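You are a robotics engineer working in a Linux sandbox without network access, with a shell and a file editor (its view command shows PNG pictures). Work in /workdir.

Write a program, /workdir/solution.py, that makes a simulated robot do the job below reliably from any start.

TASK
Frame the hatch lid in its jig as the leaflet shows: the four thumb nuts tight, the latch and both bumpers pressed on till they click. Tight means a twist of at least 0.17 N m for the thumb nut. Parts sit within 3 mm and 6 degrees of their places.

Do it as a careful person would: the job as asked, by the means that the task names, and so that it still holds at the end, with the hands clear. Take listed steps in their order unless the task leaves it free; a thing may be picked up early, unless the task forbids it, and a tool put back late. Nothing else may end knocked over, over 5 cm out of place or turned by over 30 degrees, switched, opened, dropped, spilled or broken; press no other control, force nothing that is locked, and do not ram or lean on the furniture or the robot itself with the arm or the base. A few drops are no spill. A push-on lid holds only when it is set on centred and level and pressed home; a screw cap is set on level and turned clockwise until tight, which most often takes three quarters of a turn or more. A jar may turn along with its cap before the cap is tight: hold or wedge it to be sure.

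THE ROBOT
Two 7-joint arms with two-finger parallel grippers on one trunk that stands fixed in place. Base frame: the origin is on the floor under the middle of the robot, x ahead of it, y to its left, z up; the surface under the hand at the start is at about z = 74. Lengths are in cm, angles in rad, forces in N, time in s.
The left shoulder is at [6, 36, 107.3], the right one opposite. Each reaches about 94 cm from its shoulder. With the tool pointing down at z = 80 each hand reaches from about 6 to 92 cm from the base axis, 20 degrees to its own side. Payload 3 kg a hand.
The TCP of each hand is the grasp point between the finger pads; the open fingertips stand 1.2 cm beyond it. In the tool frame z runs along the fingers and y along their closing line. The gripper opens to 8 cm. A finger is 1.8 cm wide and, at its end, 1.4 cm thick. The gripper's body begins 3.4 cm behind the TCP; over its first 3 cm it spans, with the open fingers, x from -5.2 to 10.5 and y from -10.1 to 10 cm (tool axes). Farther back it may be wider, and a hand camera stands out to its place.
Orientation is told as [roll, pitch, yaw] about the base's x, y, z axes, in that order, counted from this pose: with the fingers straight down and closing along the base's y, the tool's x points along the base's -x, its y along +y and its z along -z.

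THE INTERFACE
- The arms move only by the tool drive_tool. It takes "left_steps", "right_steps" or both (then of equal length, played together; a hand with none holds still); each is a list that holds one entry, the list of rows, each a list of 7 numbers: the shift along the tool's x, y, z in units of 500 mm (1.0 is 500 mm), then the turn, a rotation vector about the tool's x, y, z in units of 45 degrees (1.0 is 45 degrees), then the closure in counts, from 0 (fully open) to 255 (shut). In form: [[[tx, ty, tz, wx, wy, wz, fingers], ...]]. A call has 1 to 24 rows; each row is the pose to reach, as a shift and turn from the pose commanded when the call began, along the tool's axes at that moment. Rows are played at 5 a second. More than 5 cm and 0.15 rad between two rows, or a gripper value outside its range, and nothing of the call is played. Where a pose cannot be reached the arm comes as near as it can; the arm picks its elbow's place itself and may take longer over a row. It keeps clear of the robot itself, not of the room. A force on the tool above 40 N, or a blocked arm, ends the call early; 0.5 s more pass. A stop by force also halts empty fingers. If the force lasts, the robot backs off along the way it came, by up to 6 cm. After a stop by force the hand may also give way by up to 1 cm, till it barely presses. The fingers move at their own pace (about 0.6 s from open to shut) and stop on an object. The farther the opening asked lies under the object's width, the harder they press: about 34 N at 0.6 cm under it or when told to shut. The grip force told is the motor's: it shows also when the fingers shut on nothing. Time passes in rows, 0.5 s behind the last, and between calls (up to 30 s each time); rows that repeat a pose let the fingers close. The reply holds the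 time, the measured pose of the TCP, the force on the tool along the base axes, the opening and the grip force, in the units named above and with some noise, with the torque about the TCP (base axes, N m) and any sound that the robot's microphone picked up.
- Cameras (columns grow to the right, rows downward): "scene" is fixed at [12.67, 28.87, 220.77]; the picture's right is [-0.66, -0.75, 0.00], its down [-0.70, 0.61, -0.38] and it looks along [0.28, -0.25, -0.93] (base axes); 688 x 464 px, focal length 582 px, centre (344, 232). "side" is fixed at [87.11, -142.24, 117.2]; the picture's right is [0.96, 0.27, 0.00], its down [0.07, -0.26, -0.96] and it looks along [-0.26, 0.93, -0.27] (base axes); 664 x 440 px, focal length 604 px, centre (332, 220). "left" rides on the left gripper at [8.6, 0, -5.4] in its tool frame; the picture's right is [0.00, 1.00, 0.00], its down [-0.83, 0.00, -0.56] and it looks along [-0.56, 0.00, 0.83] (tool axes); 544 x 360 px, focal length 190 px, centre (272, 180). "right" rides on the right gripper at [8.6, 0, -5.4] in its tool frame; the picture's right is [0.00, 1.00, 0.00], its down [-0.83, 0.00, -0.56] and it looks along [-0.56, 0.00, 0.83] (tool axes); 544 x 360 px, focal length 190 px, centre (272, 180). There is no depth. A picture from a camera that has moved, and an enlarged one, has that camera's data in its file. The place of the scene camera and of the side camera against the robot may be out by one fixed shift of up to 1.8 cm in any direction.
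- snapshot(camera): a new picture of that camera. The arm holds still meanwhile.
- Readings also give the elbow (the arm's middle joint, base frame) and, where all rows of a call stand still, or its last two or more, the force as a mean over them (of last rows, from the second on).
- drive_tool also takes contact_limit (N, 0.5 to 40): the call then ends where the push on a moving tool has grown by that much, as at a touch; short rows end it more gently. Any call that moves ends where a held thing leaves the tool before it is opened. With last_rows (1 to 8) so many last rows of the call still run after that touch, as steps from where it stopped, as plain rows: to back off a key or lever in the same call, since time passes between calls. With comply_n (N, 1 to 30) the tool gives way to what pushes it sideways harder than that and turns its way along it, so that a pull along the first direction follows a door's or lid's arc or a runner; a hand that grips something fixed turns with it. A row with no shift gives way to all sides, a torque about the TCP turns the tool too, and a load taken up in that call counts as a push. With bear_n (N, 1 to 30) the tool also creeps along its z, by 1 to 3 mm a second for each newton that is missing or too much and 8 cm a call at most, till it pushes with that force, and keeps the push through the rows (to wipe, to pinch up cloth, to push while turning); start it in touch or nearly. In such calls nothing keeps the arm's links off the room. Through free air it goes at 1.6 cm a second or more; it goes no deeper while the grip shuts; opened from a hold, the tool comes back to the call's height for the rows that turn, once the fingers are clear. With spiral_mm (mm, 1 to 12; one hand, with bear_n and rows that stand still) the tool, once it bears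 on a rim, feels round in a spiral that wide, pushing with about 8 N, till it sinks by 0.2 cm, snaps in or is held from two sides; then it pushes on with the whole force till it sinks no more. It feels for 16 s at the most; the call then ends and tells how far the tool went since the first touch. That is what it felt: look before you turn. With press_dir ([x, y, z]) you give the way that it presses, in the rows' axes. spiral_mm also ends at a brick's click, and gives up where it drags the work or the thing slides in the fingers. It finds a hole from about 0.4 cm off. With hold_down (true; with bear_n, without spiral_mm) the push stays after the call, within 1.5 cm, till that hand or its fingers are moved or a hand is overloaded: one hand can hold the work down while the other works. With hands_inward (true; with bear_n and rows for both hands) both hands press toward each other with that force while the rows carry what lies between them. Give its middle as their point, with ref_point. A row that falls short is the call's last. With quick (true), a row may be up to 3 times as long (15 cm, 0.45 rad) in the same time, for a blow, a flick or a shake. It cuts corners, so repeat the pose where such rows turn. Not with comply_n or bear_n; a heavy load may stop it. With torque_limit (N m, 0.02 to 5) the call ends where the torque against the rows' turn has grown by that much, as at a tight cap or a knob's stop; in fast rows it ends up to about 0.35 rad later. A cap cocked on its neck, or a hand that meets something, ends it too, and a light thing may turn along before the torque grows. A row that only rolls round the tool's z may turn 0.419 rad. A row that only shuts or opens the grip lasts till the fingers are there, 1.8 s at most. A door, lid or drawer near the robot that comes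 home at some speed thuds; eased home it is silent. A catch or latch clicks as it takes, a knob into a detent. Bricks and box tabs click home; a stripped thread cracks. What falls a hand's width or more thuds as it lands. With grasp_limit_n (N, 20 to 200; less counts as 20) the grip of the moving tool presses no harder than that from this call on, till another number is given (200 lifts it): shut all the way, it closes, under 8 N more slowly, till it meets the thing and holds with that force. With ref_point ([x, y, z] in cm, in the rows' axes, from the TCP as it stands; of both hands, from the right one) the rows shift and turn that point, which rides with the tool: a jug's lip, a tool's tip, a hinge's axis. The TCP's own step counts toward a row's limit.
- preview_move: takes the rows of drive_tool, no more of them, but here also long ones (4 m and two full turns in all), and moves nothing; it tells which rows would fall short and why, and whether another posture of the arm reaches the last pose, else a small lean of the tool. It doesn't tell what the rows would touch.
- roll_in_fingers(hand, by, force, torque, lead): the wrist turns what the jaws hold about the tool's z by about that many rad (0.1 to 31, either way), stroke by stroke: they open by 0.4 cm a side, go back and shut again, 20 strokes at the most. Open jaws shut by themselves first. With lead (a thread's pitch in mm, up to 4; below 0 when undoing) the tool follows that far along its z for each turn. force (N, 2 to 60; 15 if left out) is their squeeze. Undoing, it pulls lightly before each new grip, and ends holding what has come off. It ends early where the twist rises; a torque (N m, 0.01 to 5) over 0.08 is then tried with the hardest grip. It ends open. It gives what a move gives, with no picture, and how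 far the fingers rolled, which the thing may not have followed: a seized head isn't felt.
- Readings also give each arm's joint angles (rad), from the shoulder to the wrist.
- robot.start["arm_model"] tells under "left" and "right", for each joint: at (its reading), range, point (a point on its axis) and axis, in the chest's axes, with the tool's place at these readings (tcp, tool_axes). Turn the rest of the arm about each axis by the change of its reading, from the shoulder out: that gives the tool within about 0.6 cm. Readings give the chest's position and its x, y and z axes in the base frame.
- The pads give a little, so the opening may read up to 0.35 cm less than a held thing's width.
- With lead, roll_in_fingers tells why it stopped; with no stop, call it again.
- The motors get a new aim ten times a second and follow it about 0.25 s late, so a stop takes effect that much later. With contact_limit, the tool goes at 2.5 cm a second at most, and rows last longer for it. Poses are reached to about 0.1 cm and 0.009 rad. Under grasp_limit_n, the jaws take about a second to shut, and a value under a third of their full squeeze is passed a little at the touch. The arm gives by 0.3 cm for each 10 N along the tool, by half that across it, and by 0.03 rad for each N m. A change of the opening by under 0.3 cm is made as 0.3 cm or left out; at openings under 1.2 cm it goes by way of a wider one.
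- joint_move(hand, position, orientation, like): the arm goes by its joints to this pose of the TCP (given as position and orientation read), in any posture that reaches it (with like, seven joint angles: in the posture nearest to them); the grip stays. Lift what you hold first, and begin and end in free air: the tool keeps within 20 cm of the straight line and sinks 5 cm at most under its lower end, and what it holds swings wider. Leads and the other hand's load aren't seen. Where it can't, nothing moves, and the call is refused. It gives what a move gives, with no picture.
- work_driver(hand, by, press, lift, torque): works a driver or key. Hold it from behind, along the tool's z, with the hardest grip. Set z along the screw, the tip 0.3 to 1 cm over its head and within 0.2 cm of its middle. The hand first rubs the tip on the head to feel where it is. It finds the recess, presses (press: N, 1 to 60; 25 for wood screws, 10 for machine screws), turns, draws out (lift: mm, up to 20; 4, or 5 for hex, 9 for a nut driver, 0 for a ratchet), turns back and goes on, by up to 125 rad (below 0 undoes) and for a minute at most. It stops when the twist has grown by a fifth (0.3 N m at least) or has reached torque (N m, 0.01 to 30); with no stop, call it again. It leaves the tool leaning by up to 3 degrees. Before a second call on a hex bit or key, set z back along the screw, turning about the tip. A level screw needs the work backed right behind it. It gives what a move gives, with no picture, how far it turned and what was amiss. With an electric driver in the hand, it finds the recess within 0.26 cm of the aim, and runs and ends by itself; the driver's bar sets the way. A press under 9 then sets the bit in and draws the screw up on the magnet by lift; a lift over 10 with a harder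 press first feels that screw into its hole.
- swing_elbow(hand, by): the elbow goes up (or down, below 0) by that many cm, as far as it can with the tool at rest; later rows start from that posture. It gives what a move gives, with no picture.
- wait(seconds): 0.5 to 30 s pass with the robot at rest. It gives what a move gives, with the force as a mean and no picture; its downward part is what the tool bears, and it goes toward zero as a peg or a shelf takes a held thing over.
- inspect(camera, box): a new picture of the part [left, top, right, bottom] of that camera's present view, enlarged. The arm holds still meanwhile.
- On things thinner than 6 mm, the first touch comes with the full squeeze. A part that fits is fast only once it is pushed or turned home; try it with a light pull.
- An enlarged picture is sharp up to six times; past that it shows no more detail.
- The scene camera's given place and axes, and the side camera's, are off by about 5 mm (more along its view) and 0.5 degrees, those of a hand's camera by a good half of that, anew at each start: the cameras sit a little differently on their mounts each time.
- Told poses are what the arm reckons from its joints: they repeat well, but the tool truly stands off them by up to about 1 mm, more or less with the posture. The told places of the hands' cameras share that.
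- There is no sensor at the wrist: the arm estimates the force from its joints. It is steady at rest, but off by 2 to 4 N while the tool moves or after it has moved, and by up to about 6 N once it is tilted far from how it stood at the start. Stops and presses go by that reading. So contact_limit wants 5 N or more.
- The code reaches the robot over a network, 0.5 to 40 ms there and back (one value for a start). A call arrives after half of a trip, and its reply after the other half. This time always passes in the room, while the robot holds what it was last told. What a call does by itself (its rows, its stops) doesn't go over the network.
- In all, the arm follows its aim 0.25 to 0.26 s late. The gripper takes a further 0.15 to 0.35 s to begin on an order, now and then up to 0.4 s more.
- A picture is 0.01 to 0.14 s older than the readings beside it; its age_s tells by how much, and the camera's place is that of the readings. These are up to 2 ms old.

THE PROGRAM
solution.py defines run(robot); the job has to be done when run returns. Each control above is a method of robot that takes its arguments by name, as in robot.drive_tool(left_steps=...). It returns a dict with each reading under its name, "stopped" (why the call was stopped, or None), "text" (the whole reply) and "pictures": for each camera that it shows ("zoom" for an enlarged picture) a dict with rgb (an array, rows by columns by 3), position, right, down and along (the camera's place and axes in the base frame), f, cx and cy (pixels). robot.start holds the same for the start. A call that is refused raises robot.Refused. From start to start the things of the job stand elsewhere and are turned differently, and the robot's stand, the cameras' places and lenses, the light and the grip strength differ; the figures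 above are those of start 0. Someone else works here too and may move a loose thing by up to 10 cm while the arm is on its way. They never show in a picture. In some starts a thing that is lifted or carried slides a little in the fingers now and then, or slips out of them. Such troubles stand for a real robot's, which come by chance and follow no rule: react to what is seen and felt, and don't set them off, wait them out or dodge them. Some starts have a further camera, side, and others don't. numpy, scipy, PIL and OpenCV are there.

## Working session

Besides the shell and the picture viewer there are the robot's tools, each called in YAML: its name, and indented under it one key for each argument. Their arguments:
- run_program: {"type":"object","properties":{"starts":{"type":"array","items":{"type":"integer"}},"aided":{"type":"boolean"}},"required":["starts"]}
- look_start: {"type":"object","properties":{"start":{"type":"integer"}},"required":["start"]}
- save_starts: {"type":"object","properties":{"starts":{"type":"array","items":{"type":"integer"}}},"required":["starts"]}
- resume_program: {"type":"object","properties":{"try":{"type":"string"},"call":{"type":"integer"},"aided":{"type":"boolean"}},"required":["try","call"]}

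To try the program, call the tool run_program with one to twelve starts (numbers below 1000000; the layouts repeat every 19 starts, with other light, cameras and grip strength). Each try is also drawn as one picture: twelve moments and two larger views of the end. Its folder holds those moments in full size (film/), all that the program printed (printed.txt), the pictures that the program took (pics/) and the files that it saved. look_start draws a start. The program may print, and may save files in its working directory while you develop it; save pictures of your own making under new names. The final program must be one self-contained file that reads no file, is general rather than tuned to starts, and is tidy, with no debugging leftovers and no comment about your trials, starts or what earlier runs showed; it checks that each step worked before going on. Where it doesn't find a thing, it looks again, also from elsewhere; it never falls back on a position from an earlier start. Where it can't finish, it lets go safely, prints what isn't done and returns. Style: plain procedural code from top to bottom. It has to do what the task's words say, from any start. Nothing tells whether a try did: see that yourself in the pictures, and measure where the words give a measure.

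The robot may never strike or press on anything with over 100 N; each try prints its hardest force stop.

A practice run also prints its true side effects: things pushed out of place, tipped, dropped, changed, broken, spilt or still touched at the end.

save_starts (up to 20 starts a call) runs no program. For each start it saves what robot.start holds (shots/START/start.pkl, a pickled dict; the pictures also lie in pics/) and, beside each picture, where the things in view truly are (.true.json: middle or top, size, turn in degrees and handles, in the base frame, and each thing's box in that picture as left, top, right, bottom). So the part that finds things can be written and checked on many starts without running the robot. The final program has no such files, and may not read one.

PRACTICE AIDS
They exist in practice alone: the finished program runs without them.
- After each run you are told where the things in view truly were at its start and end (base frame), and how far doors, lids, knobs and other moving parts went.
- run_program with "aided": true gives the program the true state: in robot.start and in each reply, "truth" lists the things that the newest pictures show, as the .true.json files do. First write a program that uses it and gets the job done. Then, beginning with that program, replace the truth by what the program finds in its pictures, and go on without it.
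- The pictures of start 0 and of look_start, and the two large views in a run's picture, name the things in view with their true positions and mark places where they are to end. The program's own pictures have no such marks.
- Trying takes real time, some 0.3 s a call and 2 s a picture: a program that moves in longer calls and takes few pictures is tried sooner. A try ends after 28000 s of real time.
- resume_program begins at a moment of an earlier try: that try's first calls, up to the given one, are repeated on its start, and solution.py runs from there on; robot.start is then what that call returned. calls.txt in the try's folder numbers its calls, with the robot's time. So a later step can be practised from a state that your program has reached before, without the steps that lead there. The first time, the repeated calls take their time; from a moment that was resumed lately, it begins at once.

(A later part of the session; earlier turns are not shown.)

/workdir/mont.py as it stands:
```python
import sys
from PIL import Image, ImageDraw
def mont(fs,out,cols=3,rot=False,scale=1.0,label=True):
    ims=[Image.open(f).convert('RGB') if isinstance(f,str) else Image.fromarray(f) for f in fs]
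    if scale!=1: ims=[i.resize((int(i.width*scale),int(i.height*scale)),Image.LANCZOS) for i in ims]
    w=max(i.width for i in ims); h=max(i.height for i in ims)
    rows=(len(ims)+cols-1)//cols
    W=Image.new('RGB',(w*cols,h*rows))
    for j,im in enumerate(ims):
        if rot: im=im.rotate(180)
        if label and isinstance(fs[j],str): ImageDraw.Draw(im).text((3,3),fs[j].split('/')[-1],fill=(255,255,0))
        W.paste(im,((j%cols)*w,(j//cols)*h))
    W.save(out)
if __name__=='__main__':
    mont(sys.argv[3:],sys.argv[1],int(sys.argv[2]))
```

```bash
cd /workdir && cat src/80_handle.py src/90_job.py exp/dev.py
```

```text
# ------------------------------------------------------------------ close looks

def box_round(shape, pose, margin):
    """Points all over the top and the bottom of a box round the shape."""
    corners = np.concatenate(shape["corners"])
    (x0, y0, z0), (x1, y1, z1) = corners.min(0) - margin, corners.max(0) + margin
    return apply(pose, np.r_[grid(x0, x1, y0, y1, z0, 1), grid(x0, x1, y0, y1, z1, 1)])


def see_loose(hand, part):
    """Takes a close look at a part that lies free; gives how far it is from where it was thought to be."""
    kind = part["kind"]
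    views = views_of(hand, box_round(SHAPES[kind], part["pose"], 1.0), 2.0)
    pose, share, count = fit_flat(kind, part["pose"], views)
    if share < 0.55 or count < 30:
        raise Trouble(f"the {kind} is not where it was")
    moved = length(between(part["pose"], pose) * (1, 1, 0, 0, 0, 5))
    part.update(pose=raised(pose, part["pose"][2, 3] - pose[2, 3]), share=share)
    return moved


def see_held(hand):
    """Finds how the part sits in the fingers; tells whether it was made out."""
    part = state["held"][hand]
    kind, pivot = part["kind"], level(part["grip"] @ DOWN)
    shape, pose = add_shape(new_shape(), SHAPES[kind], inverse(pivot)), tool(hand) @ part["in_hand"] @ pivot
    views = views_of(hand, box_round(shape, pose, 0.6), 2.5)
    if kind in TIPPED:
        best = fit(shape, pose, views, (0.25, 0, 0, 0, 0, 0), (0.3, 0.05, 0.02, 0.005, 0.005, 0))
    else:
        best = fit(shape, pose, views, (0.25, 0, 0.25, 0, 0.05, 0), (0.3, 0.05, 0.1, 0.01, 0.03, 0.01))
    for search in ((0.9, 0, 0.6, 0, 0.2, 0), (0.25, 0.15, 0.25, 0, 0.05, 0.02)):
        if best[1] < 0.78:
            slid = fit(shape, pose, views, search, (0.3, 0.05, 0.1, 0.01, 0.03, 0.01))
            best = slid if slid[1] > best[1] + 0.08 else best
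    if best[1] > 0.5:
        part["in_hand"] = inverse(tool(hand)) @ best[0] @ inverse(pivot)
    return best[1] > 0.5


def see_lid(hand):
    """Finds the lid anew from where the hand is, with the parts that are on it; gives its pose and the views."""
    lid, shape = state["lid"], add_shape(new_shape(), LID, np.eye(4))
    for part in state["parts"]:
        if "slot" in part:
            add_shape(shape, SHAPES[part["kind"]], part["slot"])
    held = [(SHAPES[part["kind"]], tool(hand) @ part["in_hand"]) for part in state["held"].values()]
    views = views_of(hand, apply(lid, LID["points"]), 2.0)
    seen, share, count = fit(shape, lid, views, (0.3, 0.3, 0.2, 0, 0, 0), (0.2, 0.2, 0.1, 0.004, 0.004, 0.01), held)
    if share < 0.35:
        raise Trouble("the lid was not made out")
    return seen, views


def lies_at(kind, pose, seat, high=0.3):
    """Whether the part's holes are round the pins of the seat, at most so high over it."""
    off = apply(inverse(seat) @ pose, holes_of(kind)) - holes_of(kind)
    return (np.abs(off) < (0.35, 0.35, high)).all() and tilt(pose) < 0.1 + 0.1 * (kind in TIPPED)


def see_seated(hand, part, seat):
    """Tells whether the part lies in its seat, a pose in the lid's frame."""
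    kind = part["kind"]
    lid, views = see_lid(hand)
    views += views_of(hand, box_round(SHAPES[kind], lid @ seat, 0.5), 1.0)
    slack = 0 if kind in TIPPED else 0.15
    part["pose"], share, _ = fit(SHAPES[kind], lid @ seat, views, (slack, slack, 0.3, 0, 0, 0),
                                 (0.06, 0.06, 0.3, 0.03, 0.03, 0.01), standing(part))
    return share > 0.55 and lies_at(kind, part["pose"], lid @ seat, 0.25)


# ------------------------------------------------------------------ taking and laying down

def is_tipped(part):
    return part["kind"] in TIPPED and tilt(part["pose"]) > 0.15


def pick_up(hand, part, grip, held_grip):
    """Takes the part, unless a close look calls for a new plan; tells whether it did."""
    kind, upright = part["kind"], not is_tipped(part)
    choose_opening(hand, opening_for(kind, PICK_ROOM))
    travel(hand, raised(part["pose"] @ grip, 4.5))
    if upright and see_loose(hand, part) > 0.7:
        return False
    goal = part["pose"] @ grip
    move(hand, raised(goal, 2.6), pace=2.0)
    settle(hand, raised(goal, 2.6), np.zeros((1, 3)), 0.1)
    if move(hand, goal, pace=0.4, contact_limit=8)["stopped"] and tool(hand)[2, 3] > goal[2, 3] + 0.3:
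        raise Trouble(f"the fingers met something at the {kind}")
    set_fingers(hand, 0)
    if not holds(hand, kind) or width(hand) > PINCHES[kind][0] + 0.35:
        raise Trouble(f"the fingers did not close on the {kind}")
    part.update(grip=held_grip, in_hand=nudge(between(tool(hand), goal) * (1, 0, 1, 0, 1, 0)) @ inverse(held_grip))
    part.pop("merit", None)
    state["held"][hand] = part
    move(hand, raised(goal, 0.8), pace=0.5)
    if upright and not see_held(hand):
        raise Trouble(f"the {kind} was not made out in the fingers")
    return True


def let_go(hand, room):
    """Opens the fingers a little, and draws them up."""
    part = state["held"].pop(hand)
    part["pose"] = tool(hand) @ part["in_hand"]
    set_fingers(hand, opening_for(part["kind"], room))
    move(hand, raised(state["aim"][hand], 4.5), pace=1.5)


def set_down(hand, goal):
    part = state["held"][hand]
    travel(hand, raised(goal @ inverse(part["in_hand"]), 3.2))
    move(hand, raised(goal @ inverse(part["in_hand"]), 0.03), pace=0.35, contact_limit=7)
    let_go(hand, PICK_ROOM)
    part["pose"] = frame(*part["pose"][:2, 3], goal[2, 3], heading(part["pose"]))


def put_aside(hand):
    """Lays the held part on the nearest free place that the hand gets to, as upright as it can."""
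    part, maps = state["held"][hand], height_maps()
    kind, now, choices = part["kind"], tool(hand), []
    move(hand, raised(now, 1.5), pace=1.0)
    rests = [pose for rest in itertools.islice(resting_places(kind, maps, now[:2, 3]), 60) for pose in alike(kind, rest)]
    for tipped in np.arange(0, PI if kind in TIPPED else 0.1, 0.15) if rests else ():
        goals = np.array(rests) @ on_ground(kind, nudge((0, 0, 0, 0, tipped, 0)))
        costs = effort(hand, goals @ inverse(part["in_hand"]), opening_for(kind, PICK_ROOM), maps)
        costs += 10 * tipped + 0.1 * np.linalg.norm(goals[:, :2, 3] - now[:2, 3], axis=1)
        choices.append((costs.min(), goals[costs.argmin()]))
    if cheapest(choices):
        set_down(hand, *cheapest(choices))
    else:
        move(hand, raised(now, state["table"] + TIP - now[2, 3]), pace=0.4, contact_limit=7)
        let_go(hand, PICK_ROOM)


def push(hand, part, stroke):
    """Moves a part with the closed fingertips, which go through the poses of the stroke."""
    stroke = inverse(part["pose"]) @ stroke
    choose_opening(hand, 0)
    travel(hand, raised(part["pose"] @ stroke[0], 4))
    if not is_tipped(part) and see_loose(hand, part) > 0.7:
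        return
    first, *rest = part["pose"] @ stroke
    move(hand, raised(first, 2), pace=1.0)
    settle(hand, raised(first, 2), np.zeros((1, 3)), 0.07)
    if move(hand, first, pace=0.3, contact_limit=9)["stopped"] and tool(hand)[2, 3] > first[2, 3] + 0.35:
        raise Trouble(f"the fingers met something at the {part['kind']}")
    move(hand, *rest, pace=0.3, contact_limit=12)
    part["pose"] = frame(*(tool(hand) - first)[:2, 3]) @ part["pose"]
    move(hand, state["aim"][hand] @ frame(z=-4.5), pace=1.5)


# ------------------------------------------------------------------ fitting and fastening

# How far over its seat a part comes to rest on its pins before it is screwed or pressed home.
FIRST_REST = {"nut": 0.57, "latch": 0.25, "bumper": 0.2}
PITCH = 0.1     # of the studs' thread
TWIST = 0.25    # N m to which a nut is drawn up


def thread_on(hand, seat):
    """Lines the held part up over its pins and lowers it on to them; gives the tool's pose with the part home."""
    part = state["held"][hand]
    kind, holes, rest = part["kind"], holes_of(part["kind"]), FIRST_REST.get(part["kind"], 0)
    tips = [LID["pins"][np.linalg.norm(LID["pins"][:, :2] - at[:2], axis=1).argmin(), 2] for at in apply(seat, holes)]
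    over = max(*tips, TUBE) - seat[2, 3]
    for attempt in range(3):
        hover = raised(state["lid"] @ seat @ inverse(part["in_hand"]), over + 0.7)
        if attempt:
            move(hand, raised(tool(hand), hover[2, 3] - tool(hand)[2, 3]), hover, pace=1.0)
        else:
            travel(hand, hover)
        if not see_held(hand):
            raise Trouble(f"the {kind} was not made out in the fingers")
        goal = level(see_lid(hand)[0] @ seat)
        home = goal @ inverse(part["in_hand"])
        if length(between(hover, home)[3:]) > 0.05:
            move(hand, raised(home, over + 0.7), pace=1.0, contact_limit=10)
        settle(hand, raised(home, over + 0.22), apply(part["in_hand"], holes), 0.04)
        move(hand, raised(home, max(rest - 0.15, 0)), pace=0.2, contact_limit=9)
        if tool(hand)[2, 3] > home[2, 3] + rest + 0.25:
            play(hand, [state["aim"][hand]] * 3, bear_n=10, spiral_mm=2)
        if tool(hand)[2, 3] < home[2, 3] + rest + 0.25:
            if kind in TIPPED or see_held(hand) and lies_at(kind, tool(hand) @ part["in_hand"], goal, rest + 0.35):
                return home
    raise Trouble(f"the {kind} did not go on its pins")


def spin(hand, angle, **options):
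    """Turns the tool about its own axis, clockwise from above."""
    turns = np.linspace(0, angle / 2, int(abs(angle) / 0.8) + 2)[1:]
    for _ in range(2):
        if play(hand, [state["aim"][hand] @ frame(yaw=turn) for turn in turns], **options)["stopped"]:
            return


def wind(hand, home, height):
    """Turns the wrist back with open fingers, and then turns the nut by a long stroke; gives its angle."""
    radius, azimuth = to_polar(hand, home)[:2]
    if hand in state["held"]:
        part = state["held"].pop(hand)
        part["pose"] = tool(hand) @ part["in_hand"]
    else:
        set_fingers(hand, opening_for("nut", PICK_ROOM))
        spin(hand, to_polar(hand, tool(hand))[3] - 2.4)
    turn = to_polar(hand, tool(hand))[3]
    move(hand, from_polar(hand, (radius, azimuth, home[2, 3] + height - 0.12, turn, 0, 0)), pace=1.0)
    set_fingers(hand, 0)
    if not holds(hand, "nut"):
        raise Trouble("the nut has come off its stud")
    spin(hand, turn + 2.4, torque_limit=0.6)
    return turn - to_polar(hand, tool(hand))[3]


def tighten(hand, home):
    """Runs the nut down its stud and draws it up; tells whether the twist was felt."""
    run, tight = 0.0, False
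    for _ in range(14):
        run += wind(hand, home, max(FIRST_REST["nut"] - PITCH * run / (2 * PI), 0))
        if run > 38:
            reply = call("roll_in_fingers", hand=hand, by=3.0, lead=10 * PITCH, force=30, torque=TWIST)
            state["aim"][hand], tight = tool(hand), "twist" in str(reply["stopped"])
            if tight:
                break
    set_fingers(hand, opening_for("nut", PICK_ROOM))
    move(hand, raised(state["aim"][hand], 4.5), pace=1.5)
    return tight


def press(hand):
    """Presses straight down, and eases off again; tells whether the part has clicked."""
    down = [float(share) for share in -tool(hand)[2, :3]]
    for force in (14, 27, 30):
        play(hand, [state["aim"][hand]] * 5, bear_n=force, press_dir=down)
        if force > 20 and "snap" in state["heard"]:
            break
    else:
        move(hand, raised(tool(hand), -0.15), pace=0.1)
    play(hand, [state["aim"][hand]] * 5, bear_n=3, press_dir=down)
    return "snap" in state["heard"]


def set_in(hand, seat):
    """Fits the held part into its seat, makes it fast, and lets go."""
    part = state["held"][hand]
    kind, part["fast"], state["heard"] = part["kind"], False, ""
    home = thread_on(hand, seat)
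    if kind == "nut":
        part["fast"] = tighten(hand, home)
        return
    if kind in FIRST_REST and not press(hand):
        raise Trouble(f"the {kind} did not click")
    part["fast"] = True
    let_go(hand, DROP_ROOM)


def retighten(part, seat):
    """Draws up a nut that was left on its stud; gives the hand that did it."""
    held, maps = grips_of("nut")[1], height_maps(part)
    costs = np.array([fitting_effort(hand, "nut", state["lid"] @ seat @ held, maps) for hand in HANDS])
    hand, grip = np.unravel_index(costs.argmin(), costs.shape)
    hand = state["working"] = HANDS[hand]
    choose_opening(hand, opening_for("nut", PICK_ROOM))
    travel(hand, raised(state["lid"] @ seat @ held[grip], 3))
    part["fast"] = tighten(hand, level(see_lid(hand)[0] @ seat) @ held[grip])
    return hand


# ------------------------------------------------------------------ the job

# The leaflet's steps: a kind and its slots, as poses in the lid's frame.
CORNERS = [(-8.9, -12.9, 0), (8.9, -12.9, PI / 2), (8.9, 12.9, PI), (-8.9, 12.9, -PI / 2)]
STEPS = [("bracket", [frame(x, y, 0, yaw) for x, y, yaw in CORNERS]),
         ("short tube", [frame(0, y) for y in (-12.9, 12.9)]),
         ("long tube", [frame(x, 0, 0, PI / 2) for x in (-8.9, 8.9)]),
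         ("rib", [frame(0, y) for y in (-4.5, 4.5)]),
         ("hinge", [frame(8.9, 0, TUBE)]),
         ("gusset", [frame(x, y, TUBE, yaw) for x, y, yaw in CORNERS if x < 0]),
         ("nut", [frame(x, y, TUBE + PLATE) for x, y, _ in CORNERS]),
         ("latch", [frame(-5.8, 0)]),
         ("bumper", [frame(-8.9, y, TUBE) for y in (-5, 5)])]


def open_slots(slots):
    return [slot for slot in slots if not any(part.get("slot") is slot for part in state["parts"])]


def slot_under(part, slots, high):
    """The slot on whose pins the part sits, at most so high over its seat; None if there is none."""
    for slot in slots:
        if any(lies_at(part["kind"], part["pose"], state["lid"] @ seat, high) for seat in alike(part["kind"], slot)):
            return slot
    return None


def tick_off(part, slot):
    part.update(pose=state["lid"] @ slot, slot=slot)
    state.update(setbacks=0, lost_at=None)
    print(f"fitted: {part['kind']}")


def check_fitted(hand, part, seat, slot):
    if not see_seated(hand, part, seat):
        raise Trouble(f"the {part['kind']} was not seen in its seat")
    if not part["fast"]:
        raise Trouble(f"the {part['kind']} is not tight")
    tick_off(part, slot)


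def find_again(part, slots):
    """Looks for a part whose place is in doubt; it may turn out to be fitted."""
    if hunt(part):
        part["astray"], slot = False, slot_under(part, slots, 0.3)
        if slot is not None and part.get("fast", False) | (part["kind"] not in FIRST_REST):
            tick_off(part, slot)
    else:
        state["lost_at"] = part["pose"][:3, 3]


def begin_on(hand, part):
    """From here on the part's place is in doubt, until the work on it has gone well."""
    state["working"], part["astray"] = hand, True
    state["setbacks"] += 0.3


def advance(kind, slots):
    """Does the next thing that brings a part of the kind toward one of the slots."""
    if not loose(kind):
        state["setbacks"] += 2
        return search(kind)
    unsettled = [part for part in loose(kind) if part.get("astray") or part.get("aside")
                 or tilt(part["pose"]) > 0.05 or part["pose"][2, 3] > state["table"] + 0.3]
    parts = unsettled[:1] or loose(kind)
    part = max(parts, key=lambda part: part["share"])
    if part.get("astray"):
        return find_again(part, slots)
    if kind == "nut" and (slot := slot_under(part, slots, 0.9)) is not None:
        begin_on(None, part)
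        return check_fitted(retighten(part, slot), part, slot, slot)
    if is_tipped(part):
        if plan := plan_righting(part):
            hand, part["pose"], grip = plan
            begin_on(hand, part)
            pick_up(hand, part, grip, grip)
            return put_aside(hand)
    elif part.get("aside") and tilt(part["pose"]) < 0.05 and (plan := plan_roll(part)):
        begin_on(plan[0], part)
        return push(plan[0], part, plan[1])
    elif plan := plan_carry(parts, slots):
        part, hand, grip, held_grip, goal, slot = plan
        begin_on(hand, part)
        if not pick_up(hand, part, grip, held_grip):
            part["astray"] = False
        elif part.get("aside"):
            put_aside(hand)
        elif slot is None:
            set_down(hand, goal)
            part["astray"] = False
        else:
            set_in(hand, inverse(state["lid"]) @ goal)
            check_fitted(hand, part, inverse(state["lid"]) @ goal, slot)
        return
    plan = plan_rake(part)
    begin_on(plan and plan[0], part)
    if not plan:
        raise Trouble(f"no way was found to get at the {kind}")
    push(plan[0], part, plan[1])


def free_hand():
    """After trouble: the working hand lays down what it holds, opens a little and rises."""
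    hand = state["working"]
    if hand in state["held"]:
        put_aside(hand)
    elif hand:
        set_fingers(hand, width(hand) + 0.8)
        move(hand, raised(state["aim"][hand], 4), pace=1.5)
    state["working"] = None


def do_step(kind, slots):
    """Fills the slots with parts of the kind, and tries again after trouble."""
    while open_slots(slots):
        if state["setbacks"] > 9:
            raise Trouble(f"the {kind} took too many tries")
        try:
            free_hand()
            advance(kind, open_slots(slots))
            state["working"] = None
        except (Trouble, state["robot"].Refused) as trouble:
            print(trouble)
            state["setbacks"] += 0.2 if isinstance(trouble, Slip) else 1


def finish():
    """Lets go, takes the hands clear, and tells what isn't done."""
    for _ in range(3):
        try:
            free_hand()
            for hand in HANDS:
                travel(hand, parking(hand))
            break
        except (Trouble, state["robot"].Refused) as trouble:
            print(trouble)
    left = [f"{len(open_slots(slots))} x {kind}" for kind, slots in STEPS if open_slots(slots)]
    print("not fitted: " + ", ".join(left) if left else "the lid is framed")


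def run(robot):
    begin(robot)
    try:
        locate_lid()
        for hand in HANDS:
            calibrate(hand)
            survey(hand)
        for kind, slots in STEPS:
            do_step(kind, slots)
    except (Trouble, robot.Refused) as trouble:
        print(f"stopped: {trouble}")
    finish()


# ================= development hooks
import pickle, time, sys, traceback, builtins
_T0 = time.time(); _N = [0]; _K = [0]
def note(*a):
    with open('log.txt', 'a') as f: builtins.print(f'[{_N[0]} {time.time()-_T0:.0f}s]', *[np.round(x, 3).tolist() if isinstance(x, (np.ndarray, float, np.floating)) else x for x in a], file=f)
def p6(P): return np.r_[P[:3, 3], Rotation.from_matrix(P[:3, :3]).as_euler('xyz')]
_call = call
def call(control, **a):
    _N[0] += 1
    r = _call(control, **a)
    extra = {k: v for k, v in r.items() if not k.startswith(('left', 'right', 'chest', 'stop', 'truth', 'hardest')) and k not in ('stopped', 'text', 't', 'pictures')}
    if control in ('inspect', 'snapshot'):
        pass
    elif r.get('stopped') or extra or 'bear_n' in a or control not in ('drive_tool', 'swing_elbow'):
        h = a.get('hand') or ('left' if 'left_steps' in a else 'right')
        note('CALL', control, {k: v for k, v in a.items() if 'steps' not in k and k != 'press_dir'}, str(r.get('stopped')).replace('stopped in ', '').replace('the force on the tool changed by as much as was asked', 'CONTACT').split('; the commanded')[0][:110], extra, 't', r['t'], r[h + '_position'], 'F', r[h + '_wrist_force'], 'w', r[h + '_gripper_width'])
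    return r
def overlay(view, shape, pose, things=()):
    im = view['rgb'].copy(); e = find_edges(view, shape, pose, 0.15, things)
    if e:
        for p, w in zip(e['pixel'], match(e, np.zeros(6), 0.025)[1]):
            cv2.circle(im, (int((p[0]-.5)*16), int((p[1]-.5)*16)), 12, (0, 255, 0) if w > 0.4 else (255, 0, 0), -1, cv2.LINE_AA, 4)
    return im
_fit = fit
def fit(shape, pose, views, search, free, things=()):
    out = _fit(shape, pose, views, search, free, things); who = sys._getframe(1).f_code.co_name
    if who == '<genexpr>': who = sys._getframe(3).f_code.co_name
    if who not in ('find_parts', 'fit_lying') and views:
        _K[0] += 1; name = f'f{_N[0]:04d}_{_K[0]}_{who}'
        note('fit', name, 'd', between(pose, out[0]), 'q', round(out[1], 2), out[2], len(views))
        ims = [overlay(v, shape, out[0], things) for v in views[:6]]; c = min(len(ims), 2 if len(ims) < 5 else 3)
        ims += [ims[0] * 0] * (-len(ims) % c)
        cv2.imwrite(name + '.jpg', np.vstack([np.hstack(ims[i:i + c]) for i in range(0, len(ims), c)])[..., ::-1])
    return out
import builtins
def print(*a): note('PRINT', *a)
def checkpoint(tag=''):
    pickle.dump({k: v for k, v in state.items() if k not in ('robot',)}, open(f'state{_N[0]:04d}.pkl', 'wb')); note('checkpoint', tag)
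def restore(robot, path):
    state.update(pickle.load(open(path, 'rb')), robot=robot); _N[0] = int(path[-8:-4]); state.setdefault('aim', {h: tool(h) for h in HANDS})
_move = move
def move(hand, *goals, **o):
    r = _move(hand, *goals, **o)
    if sys._getframe(1).f_code.co_name in ('travel','settle','let_go','pick_up','tighten','wind','free_hand') and not r['stopped']: return r
    note(' move', sys._getframe(1).f_code.co_name, hand[0], 'err', between(goals[-1], tool(hand)), 'F', reading(hand, 'wrist_force'), 'w', width(hand), 'STOP' if r['stopped'] else '')
    return r
_settle = settle
def settle(hand, goal, points, tol):
    n = _N[0]; m = _settle(hand, goal, points, tol)
    if tol < .1: note(' settle', m, _N[0] - n)
    return m
_plan_carry = plan_carry
def plan_carry(parts, slots):
    checkpoint(parts[0]['kind'])
    out = _plan_carry(parts, slots)
    if out:
        part, hand, grip, held, goal, slot = out
        note('PLAN', part['kind'], hand, p6(part['pose'])[[0, 1, 5]].round(1), 'grip', p6(grip).round(2), 'to', p6(goal)[[0, 1, 5]].round(1), slot is not None)
    return out
def _logged(name):
    f = globals()[name]
    def g(part):
        out = f(part); note('PLAN', name, part['kind'], p6(part['pose']).round(2), out and out[0], out and (p6(out[1][0]).round(2), p6(out[1][-1])[:3].round(1)) if name != 'plan_righting' else out and p6(out[1] @ out[2]).round(2)); return out
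    globals()[name] = g
for _n in ('plan_rake', 'plan_roll', 'plan_righting'): _logged(_n)
_best_lying = best_lying
def best_lying(part, sights):
    checkpoint('lost'); pickle.dump((part, [[{k: v for k, v in w.items() if k != 'tones'} for w in s] for s in sights]), open(f'lost{_N[0]:04d}.pkl', 'wb'))
    pose, share = _best_lying(part, sights)
    note('PRINT hunt', part['kind'], p6(part['pose'])[:3].round(1), '->', pose is not None and p6(pose).round(2), round(share, 2))
    if pose is not None:
        ims = [overlay(min(vs, key=lambda v: length(project(v, pose[:3, 3])[0] - (272, 180))), SHAPES[part['kind']], pose) for vs in sights]
        cv2.imwrite(f'h{_N[0]:04d}.jpg', np.hstack(ims)[..., ::-1])
    return pose, share
_survey = survey
def survey(hand):
    _survey(hand)
    if hand == 'right': note('PRINT surveyed', 'wall', state['wall'] - state['lid'][1, 3], {k: [round(p['share'], 2) for p in loose(k)] for k, s in STEPS if len(loose(k)) != len(s)})
_finish = finish
def finish():
    checkpoint('end'); _finish()
    builtins.print(sum(len(open_slots(s)) for k, s in STEPS), 'left')
```

View /workdir/runs/021_start19/film.png

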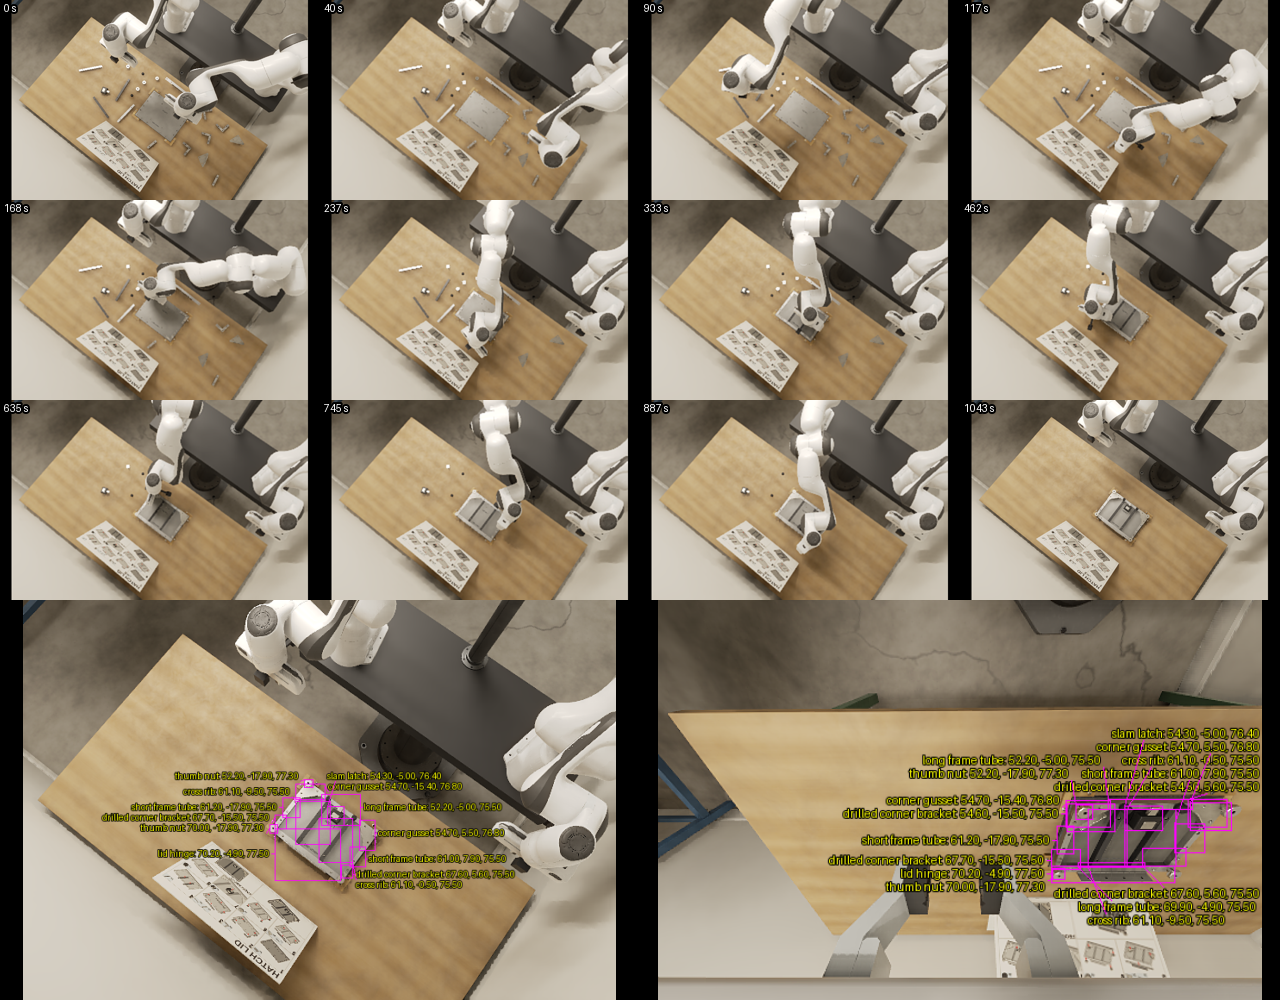

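```bash
cd /workdir && cp -r src src_v21; for s in 19 24 27 28 40 42; do echo == $s; grep PRINT runs/021_start$s/log.txt | grep -v fitted: | cut -c1-170 | head -40; done; ls runs/021_start19 | grep -v jpg | grep -v pkl
```

```text
== 19
[89 120s] PRINT surveyed wall 62.758 {}
[823 1603s] PRINT the lid is framed
== 24
[89 110s] PRINT surveyed wall 62.719 {}
[354 311s] PRINT hunt rib [84.0, -5.2, 73.8] -> [83.71, -5.93, 73.96, -0.01, -0.0, 1.28] 0.87
[376 343s] PRINT hunt rib [83.2, -1.2, 74.0] -> [82.64, -4.87, 74.01, 0.01, 0.01, 1.18] 0.79
[903 1633s] PRINT the lid is framed
== 27
[90 111s] PRINT surveyed wall 62.774 {}
[869 1565s] PRINT the lid is framed
== 28
[88 102s] PRINT surveyed wall 62.735 {}
[897 1539s] PRINT the lid is framed
== 40
[88 98s] PRINT surveyed wall 63.016 {}
[365 333s] PRINT hunt rib [90.0, -16.2, 74.0] -> [89.4, -18.97, 73.91, 0.01, -0.0, 1.72] 0.77
[385 362s] PRINT hunt rib [90.0, -16.4, 74.0] -> [89.38, -18.9, 73.92, -0.03, -0.0, 1.72] 0.75
[405 390s] PRINT hunt rib [90.1, -16.3, 74.0] -> [89.41, -18.92, 74.0, -0.02, -0.0, 1.72] 0.76
[427 419s] PRINT hunt rib [90.0, -16.4, 74.0] -> [89.42, -18.94, 73.91, -0.03, 0.0, 1.72] 0.76
[449 446s] PRINT hunt rib [90.0, -16.6, 74.0] -> [89.42, -18.91, 73.93, -0.01, 0.01, 1.72] 0.74
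[470 473s] PRINT hunt rib [90.0, -16.3, 74.0] -> [89.35, -18.96, 73.97, 0.03, 0.0, 1.72] 0.75
[493 501s] PRINT hunt rib [90.0, -16.4, 74.0] -> [89.38, -18.97, 73.94, -0.01, -0.0, 1.72] 0.72
[514 528s] PRINT hunt rib [90.0, -16.3, 74.0] -> [89.42, -18.9, 74.11, -0.0, -0.0, 1.72] 0.75
[536 556s] PRINT hunt rib [90.0, -16.4, 74.0] -> [89.42, -18.91, 73.97, 0.02, 0.0, 1.72] 0.76
[556 584s] PRINT hunt rib [90.0, -16.4, 74.0] -> [89.54, -18.96, 73.88, -0.04, 0.01, 1.71] 0.74
[577 612s] PRINT hunt rib [90.1, -16.4, 74.0] -> [89.38, -18.9, 73.98, 0.0, 0.0, 1.72] 0.77
[600 640s] PRINT hunt rib [90.0, -16.2, 74.0] -> [89.36, -18.95, 73.92, -0.0, 0.0, 1.72] 0.75
[621 669s] PRINT hunt rib [90.1, -16.4, 74.0] -> [89.39, -18.95, 73.97, -0.0, -0.0, 1.72] 0.77
[643 700s] PRINT hunt rib [90.0, -16.3, 74.0] -> [89.4, -18.9, 73.9, -0.03, 0.0, 1.72] 0.75
[664 730s] PRINT hunt rib [90.1, -16.2, 74.0] -> [89.39, -18.93, 73.96, -0.02, 0.01, 1.72] 0.72
[686 758s] PRINT hunt rib [90.0, -16.3, 74.0] -> [89.36, -18.89, 74.07, 0.03, 0.0, 1.72] 0.76
[708 787s] PRINT hunt rib [90.1, -16.5, 74.0] -> [89.43, -18.9, 73.97, -0.02, 0.0, 1.72] 0.72
[729 814s] PRINT hunt rib [90.1, -16.2, 74.0] -> [89.4, -18.89, 73.95, -0.02, 0.0, 1.72] 0.76
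[751 843s] PRINT hunt rib [90.0, -16.3, 74.0] -> [89.42, -18.97, 74.01, -0.02, 0.0, 1.72] 0.75
[772 871s] PRINT hunt rib [90.0, -16.4, 74.0] -> [89.36, -18.86, 74.01, 0.01, 0.0, 1.72] 0.75
[794 897s] PRINT hunt rib [90.0, -16.3, 74.0] -> [89.42, -18.94, 73.93, -0.03, 0.0, 1.72] 0.76
[815 923s] PRINT hunt rib [89.9, -16.2, 74.0] -> [89.42, -18.96, 73.93, -0.01, 0.0, 1.72] 0.73
[837 950s] PRINT hunt rib [90.0, -16.5, 74.0] -> [89.42, -18.93, 73.92, -0.01, 0.0, 1.72] 0.77
[859 976s] PRINT hunt rib [90.0, -16.4, 74.0] -> [89.36, -18.93, 74.01, 0.02, 0.0, 1.72] 0.74
[880 1001s] PRINT hunt rib [90.1, -16.5, 74.0] -> [89.39, -18.92, 74.02, 0.01, 0.0, 1.72] 0.77
[902 1028s] PRINT hunt rib [90.1, -16.5, 74.0] -> [89.38, -18.88, 73.95, -0.02, -0.0, 1.72] 0.75
[924 1056s] PRINT hunt rib [90.0, -16.5, 74.0] -> [89.35, -18.98, 73.83, 0.0, -0.0, 1.72] 0.76
[945 1084s] PRINT hunt rib [90.0, -16.4, 74.0] -> [89.43, -18.96, 73.89, -0.01, 0.0, 1.72] 0.76
[967 1113s] PRINT hunt rib [90.1, -16.3, 74.0] -> [89.42, -18.92, 73.93, -0.02, 0.0, 1.72] 0.76
[989 1141s] PRINT hunt rib [90.0, -16.4, 74.0] -> [89.4, -18.97, 73.96, -0.01, 0.0, 1.72] 0.76
[995 1152s] PRINT stopped: the rib took too many tries
== 42
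[90 107s] PRINT surveyed wall 62.98 {}
[426 363s] PRINT the gusset slipped out of the fingers
[443 378s] PRINT hunt gusset [47.7, 26.3, 77.0] -> [45.28, 29.14, 74.03, 0.0, -0.0, 0.25] 0.88
[907 1556s] PRINT the lid is framed
calls.txt
film
film.png
log.txt
pics
printed.txt
solution.py
```

```bash
cd /workdir && grep -n -A14 "PLAN plan_rake" runs/021_start40/log.txt | head -48 | cut -c1-220; ls runs/021_start40 | grep -E "^(h|state|f03[3-9])" | head -40; grep "plan_rake" runs/021_start24/log.txt | cut -c1-250; grep -A1 "PLAN rib" runs/021_start24/log.txt | cut -c1-200
```

```text
148:[341 306s] PLAN plan_rake rib [89.39, -18.91, 73.97, -0.0, 0.0, 1.72] right (array([ 86.82, -26.01,  75.62,   3.14,  -0.7 ,  -0.24]), array([ 87.5, -23.4,  75.6]))
149-[344 309s] fit f0344_93_see_loose d [0.025, 0.025, 0.049, 0.0, -0.0, 0.0] q 0.84 217 1
150-[345 310s]  move push r err [0.074, 0.035, 0.013, -0.002, 0.002, 0.001] F [-0.5, 0.3, 0.8] w 0.0 
151-[348 311s]  settle 0.07 3
152-[349 312s]  move push r err [-0.009, 0.008, 0.022, -0.003, -0.007, 0.003] F [0.0, 0.4, 2.1] w 0.0 
153-[350 313s]  move push r err [0.034, -0.035, -0.02, -0.003, -0.007, 0.003] F [-1.0, -0.6, 0.5] w 0.0 
154-[351 314s]  move push r err [0.003, 0.017, 0.047, 0.004, 0.0, -0.001] F [-0.8, -0.3, 0.1] w 0.0 
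155-[365 324s] checkpoint lost
156-[365 333s] PRINT hunt rib [90.0, -16.2, 74.0] -> [89.4, -18.97, 73.91, 0.01, -0.0, 1.72] 0.77
157-[365 334s] checkpoint rib
158:[365 336s] PLAN plan_rake rib [89.4, -18.97, 73.97, 0.0, 0.0, 1.72] right (array([ 86.81, -26.07,  75.62,   3.14,  -0.7 ,  -0.25]), array([ 87.5, -23.4,  75.6]))
159-[367 341s] fit f0367_94_see_loose d [-0.078, 0.052, -0.025, 0.0, 0.0, 0.001] q 0.88 215 1
160-[368 341s]  move push r err [0.054, -0.035, -0.069, -0.002, -0.0, 0.0] F [-1.2, -0.8, -0.1] w 0.0 
161-[368 341s]  settle 0.044 0
162-[369 342s]  move push r err [-0.029, 0.019, 0.018, -0.002, -0.0, 0.0] F [-0.2, -0.1, 0.1] w 0.0 
163-[370 343s]  move push r err [-0.01, -0.003, -0.006, -0.001, 0.0, -0.001] F [0.6, 0.7, 0.8] w 0.0 
164-[371 344s]  move push r err [-0.091, -0.032, 0.006, -0.001, 0.0, -0.0] F [-0.3, 0.4, 0.0] w 0.0 
165-[385 353s] checkpoint lost
166-[385 362s] PRINT hunt rib [90.0, -16.4, 74.0] -> [89.38, -18.9, 73.92, -0.03, -0.0, 1.72] 0.75
167-[385 364s] checkpoint rib
168:[385 365s] PLAN plan_rake rib [89.38, -18.9, 73.97, 0.0, 0.0, 1.72] right (array([ 86.82, -26.01,  75.62,   3.14,  -0.7 ,  -0.24]), array([ 87.5, -23.4,  75.6]))
169-[387 370s] fit f0387_95_see_loose d [-0.075, 0.026, 0.036, 0.0, 0.0, -0.002] q 0.82 217 1
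170-[388 370s]  move push r err [-0.009, 0.033, -0.005, 0.002, 0.0, 0.001] F [0.0, 0.0, 0.6] w 0.0 
171-[388 370s]  settle 0.035 0
172-[389 371s]  move push r err [-0.037, 0.009, 0.05, -0.004, 0.0, -0.004] F [-0.4, 0.0, 0.5] w 0.0 
173-[390 372s]  move push r err [0.031, -0.061, 0.016, -0.004, 0.0, -0.004] F [0.0, -0.6, -0.1] w 0.0 
174-[391 373s]  move push r err [-0.08, 0.024, -0.02, -0.002, 0.0, -0.003] F [-0.2, -0.4, 0.8] w 0.0 
175-[405 381s] checkpoint lost
176-[405 390s] PRINT hunt rib [90.1, -16.3, 74.0] -> [89.41, -18.92, 74.0, -0.02, -0.0, 1.72] 0.76
177-[405 391s] checkpoint rib
178:[405 392s] PLAN plan_rake rib [89.41, -18.92, 73.97, 0.0, 0.0, 1.72] right (array([ 86.83, -26.02,  75.62,   3.14,  -0.7 ,  -0.25]), array([ 87.5, -23.4,  75.6]))
179-[408 397s] fit f0408_96_see_loose d [-0.09, 0.053, 0.023, 0.0, 0.0, 0.001] q 0.86 215 1
180-[409 398s]  move push r err [0.007, -0.011, -0.057, -0.002, 0.0, -0.005] F [-0.1, 0.4, 0.9] w 0.0 
181-[409 398s]  settle 0.036 0
182-[410 398s]  move push r err [-0.054, -0.019, -0.003, 0.004, 0.0, 0.002] F [-0.5, -0.9, 1.5] w 0.0 
183-[411 399s]  move push r err [-0.0, -0.018, -0.01, 0.004, 0.0, 0.002] F [0.6, -0.8, 0.5] w 0.0 
184-[412 400s]  move push r err [0.013, 0.013, -0.006, 0.004, 0.0, 0.001] F [0.0, 0.0, -0.2] w 0.0 
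185-[427 410s] checkpoint lost
186-[427 419s] PRINT hunt rib [90.0, -16.4, 74.0] -> [89.42, -18.94, 73.91, -0.03, 0.0, 1.72] 0.76
187-[427 420s] checkpoint rib
188:[427 421s] PLAN plan_rake rib [89.42, -18.94, 73.97, 0.0, 0.0, 1.72] right (array([ 86.84, -26.03,  75.62,   3.14,  -0.7 ,  -0.25]), array([ 87.5, -23.4,  75.6]))
189-[429 425s] fit f0429_97_see_loose d [-0.286, 0.077, -0.044, 0.0, 0.0, 0.0] q 0.88 215 1
190-[430 426s]  move push r err [-0.037, -0.039, -0.029, 0.001, 0.0, 0.003] F [-0.9, -0.5, -0.1] w 0.0 
191-[430 426s]  settle 0.061 0
192-[431 427s]  move push r err [-0.046, 0.007, 0.016, -0.001, 0.0, 0.003] F [-0.8, 0.0, 0.5] w 0.0 
193-[432 428s]  move push r err [-0.034, -0.028, -0.039, 0.001, 0.0, 0.003] F [0.2, -1.4, 1.2] w 0.0 
194-[433 428s]  move push r err [0.032, 0.008, -0.043, 0.002, 0.0, 0.001] F [-0.1, -0.4, 0.1] w 0.0 
195-[449 437s] checkpoint lost
f0334_90_see_held.jpg
f0340_91_see_lid.jpg
f0341_92_see_seated.jpg
f0344_93_see_loose.jpg
f0367_94_see_loose.jpg
f0387_95_see_loose.jpg
h0365.jpg
h0385.jpg
h0405.jpg
h0427.jpg
h0449.jpg
h0470.jpg
h0493.jpg
h0514.jpg
h0536.jpg
h0556.jpg
h0577.jpg
h0600.jpg
h0621.jpg
h0643.jpg
h0664.jpg
h0686.jpg
h0708.jpg
h0729.jpg
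h0751.jpg
h0772.jpg
h0794.jpg
h0815.jpg
h0837.jpg
h0859.jpg
h0880.jpg
h0902.jpg
h0924.jpg
h0945.jpg
h0967.jpg
h0989.jpg
state0088.pkl
state0108.pkl
state0129.pkl
state0153.pkl
[330 285s] PLAN plan_rake rib [83.03, -7.95, 73.82, -0.0, -0.0, 1.29] right (array([ 79.94, -17.72,  75.51,   3.14,   0.2 ,   2.86]), array([ 80.7, -15.1,  75.5]))
[354 314s] PLAN plan_rake rib [83.71, -5.93, 74.0, 0.0, 0.0, 1.28] right (array([ 83.91, -13.  ,  75.62,   3.14,  -0.45,   0.1 ]), array([83.4, -8.3, 75.6]))
[297 264s] PLAN rib right [74.8, -46.9, 0.5] grip [0.0, 0.0, 1.5, 3.14, 0.0, 3.14] to [66.0, -4.5, 3.1] True
[300 266s] fit f0300_83_see_loose d [-0.037, -0.009, 0.02, 0.0, -0.0, 0.003] q 0.94 183 2
--
[376 346s] PLAN rib right [82.6, -4.9, 1.2] grip [-2.25, 0.11, 1.85, -3.01, 0.28, -3.1] to [66.0, 4.5, -0.0] True
[379 352s] fit f0379_92_see_loose d [-0.047, 0.013, 0.018, -0.0, 0.0, 0.003] q 0.93 196 2
```

```bash
cd /workdir && cat off.py show.py t_a.py t_plan.py | head -120
```

```text
import pickle,glob,json,time,sys
for f in sorted(glob.glob('/workdir/src/*.py')): exec(compile(open(f).read(),f,'exec'))
from PIL import Image
from mont import mont
def survey_views(s):
    V=pickle.load(open(glob.glob(f'/workdir/runs/00[67]_start{s}/survey.pkl')[0],'rb'))
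    H=hand_shape(8.0)
    for v in V: v['hand']=[(H,v['tool'])]
    return V
def truth(s):
    return json.load(open(f'/workdir/shots/{s}/pics/000_scene.true.json'))['things']
def draw(view,shape,pose,things=(),k=2,im=None):
    if im is None: im=cv2.resize(view['rgb'],None,fx=k,fy=k,interpolation=cv2.INTER_CUBIC)
    e=find_edges(view,shape,pose,0.15,things)
    if e:
        o,w,s=match(e,np.zeros(6),0.025)
        for p,ww in zip(e['pixel'],w):
            cv2.circle(im,(int((p[0]*k-.5)*16),int((p[1]*k-.5)*16)),14,(0,255,0) if ww>0.4 else (255,0,0),-1,cv2.LINE_AA,4)
    return im
def load_state(run,n=None):
    f=sorted(glob.glob(f'/workdir/runs/{run}/state*.pkl'))[-1] if n is None else f'/workdir/runs/{run}/state{n:04d}.pkl'
    state.update(pickle.load(open(f,'rb')))
def pic_name(run,call):
    calls=[int(l.split()[0]) for l in open(f'/workdir/runs/{run}/calls.txt') if 'inspect' in l]
    names=sorted((f.split('/')[-1][:-9] for f in glob.glob(f'/workdir/runs/{run}/pics/*_zoom.png')),key=int)
    return dict(zip(calls[::-1],names[::-1]))[call]
def pic_view(run,name,hand,opening=8.0):
    if isinstance(name,int): name=pic_name(run,name)
    j=json.load(open(f'/workdir/runs/{run}/pics/{name}_zoom.json')); told=camera_pose(j)
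    return dict(rgb=np.array(Image.open(f'/workdir/runs/{run}/pics/{name}_zoom.png').convert('RGB')),f=j['f'],centre=np.array([j['cx'],j['cy']]),camera=told@state['mount_error'][hand],hand=[(hand_shape(opening),told@inverse(state['mount'][hand]))])
import sys,glob
from PIL import Image, ImageDraw
# usage: show.py run cols pattern...  (tiles of 544x360 picked with pattern:index)
run,cols=sys.argv[1],int(sys.argv[2]); ims=[]
for p in sys.argv[3:]:
    p,_,k=p.partition(':')
    for f in sorted(glob.glob(f'/workdir/runs/{run}/{p}')):
        im=Image.open(f).convert('RGB')
        if k:
            c=max(im.width//544,1); k=int(k); im=im.crop(((k%c)*544,(k//c)*360,(k%c)*544+544,(k//c)*360+360))
        im.thumbnail((544,360) if cols>1 else (1088,720)); ImageDraw.Draw(im).text((3,3),f.split('/')[-1],fill=(255,255,0)); ims.append(im)
w,h=max(i.width for i in ims),max(i.height for i in ims)
W=Image.new('RGB',(w*cols,h*((len(ims)+cols-1)//cols)))
for j,im in enumerate(ims): W.paste(im,((j%cols)*w,(j//cols)*h))
W.thumbnail((1300,1000)); W.save('/tmp/m.png')
from off import *
load_state('017_start24'); state['wall']=62
state['parts']=[p for p in state['parts'] if not (p['kind']=='rib' and p['share']<.55 and 'slot' not in p)]
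part=loose('rib')[0]; t=time.time(); h,s=plan_rake(part); print(h,s[0][:3,3].round(1),s[-1][:3,3].round(1),s[0][:3,2].round(2),time.time()-t)
for r in ('017_start19','017_start27','017_start28','017_start40','017_start42','015_start20','015_start21','015_start22','015_start23'):
    load_state(r); wood=state['bare'].sum(0); print(r, MAP_CORNER[1] + CELL * np.flatnonzero(wood > 0.3 * wood.max())[-1]-state['lid'][1,3])
from off import *
import os
res={}
for f in glob.glob('/tmp/det*.pkl'): res.update(pickle.load(open(f,'rb')))
ORI={'bracket':(2.365,2.365,0),'gusset':(2.5,2.5,0),'hinge':(.2,0,-90),'latch':(-.95,0,-90)}
NAME={'drilled corner bracket':'bracket','long frame tube':'long tube','short frame tube':'short tube','cross rib':'rib','corner gusset':'gusset','lid hinge':'hinge','slam latch':'latch','thumb nut':'nut'}
def setup(s):
    load_state('008_start0'); lid=frame(*res[s][0][:2,3].round(),74.8); state.update(lid=lid,table=74.0,held={})
    f=f'/tmp/leaf{s}.pkl'
    if not os.path.exists(f):
        P=pickle.load(open(f'shots/{s}/start.pkl','rb'))['pictures']['scene']
        v=dict(rgb=P['rgb'],f=P['f'],centre=np.array([P['cx'],P['cy']]),camera=camera_pose(P),hand=[])
        L=find_lid([v],(lid[0,3]-20,lid[0,3]+20,lid[1,3]-25,lid[1,3]+25))
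        pickle.dump(find_leaflet([v],lid),open(f,'wb'))
    state['leaflet']=pickle.load(open(f,'rb'))
    parts=[]
    for T in truth(s):
        k=NAME[T['name']]; o=ORI.get(k,(0,0,0))
        parts.append(dict(share=1,kind=k,pose=frame(*T['centre'][:2],74,np.radians(T['yaw']-o[2]))@frame(-o[0],-o[1])))
    for p in res[s][1]:
        if p['kind'] in('nut','bumper') and p['share']>.47 and all(gap(footprint(p['kind'],p['pose']),footprint(q['kind'],q['pose']))>.5 for q in parts) and not off_limits(p): parts.append(p)
    state['parts']=parts
    b=np.zeros(MAP_SIZE,bool); a=cells(lid[:2,3]+(-25,-60)); c=cells(lid[:2,3]+(30,58)); b[a[0]:c[0],a[1]:c[1]]=True; state['bare']=b
if __name__=='__main__':
  for s in sys.argv[1:]:
    setup(int(s)) if s.isdigit() else load_state(s,int(sorted(glob.glob(f'runs/{s}/state*.pkl'))[0][-8:-4])); t=time.time(); out=[]; state['setbacks']=0
    for kind,slots in STEPS:
        slots=list(slots)
        for _ in range(12):
            parts=[p for p in state['parts'] if p['kind']==kind and 'slot' not in p]
            if not slots or not parts: break
            c=plan_carry(parts,slots)
            if c is None:
                try: hand,a,b=plan_rake(parts[0])
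                except Trouble as e: out.append(f'FAIL({kind} {[p["pose"][:2,3].round().tolist() for p in parts]})'); break
                parts[0]['pose']=frame(*(b-a)[:2,3]*.93)@parts[0]['pose']; out.append(f'RAKE({kind} {(b-a)[:2,3].round().tolist()} {np.arccos(-a[2,2]):.1f})'); continue
            part,hand,grip,held,goal,slot=c
            lean=np.arccos(-grip[2,2]); out.append(kind[:2]+hand[0].upper()+(f'{lean:.1f}' if lean>.05 else '')+('' if slot is not None else '>'))
            part['pose']=goal
            if slot is not None: part['slot']=slot; slots=[q for q in slots if q is not slot]
    L=state['leaflet']; print(s,round(time.time()-t),None if L is None else ((L[:2,3]-state['lid'][:2,3]).round().tolist(),round(heading(L),2)),' '.join(out))
```

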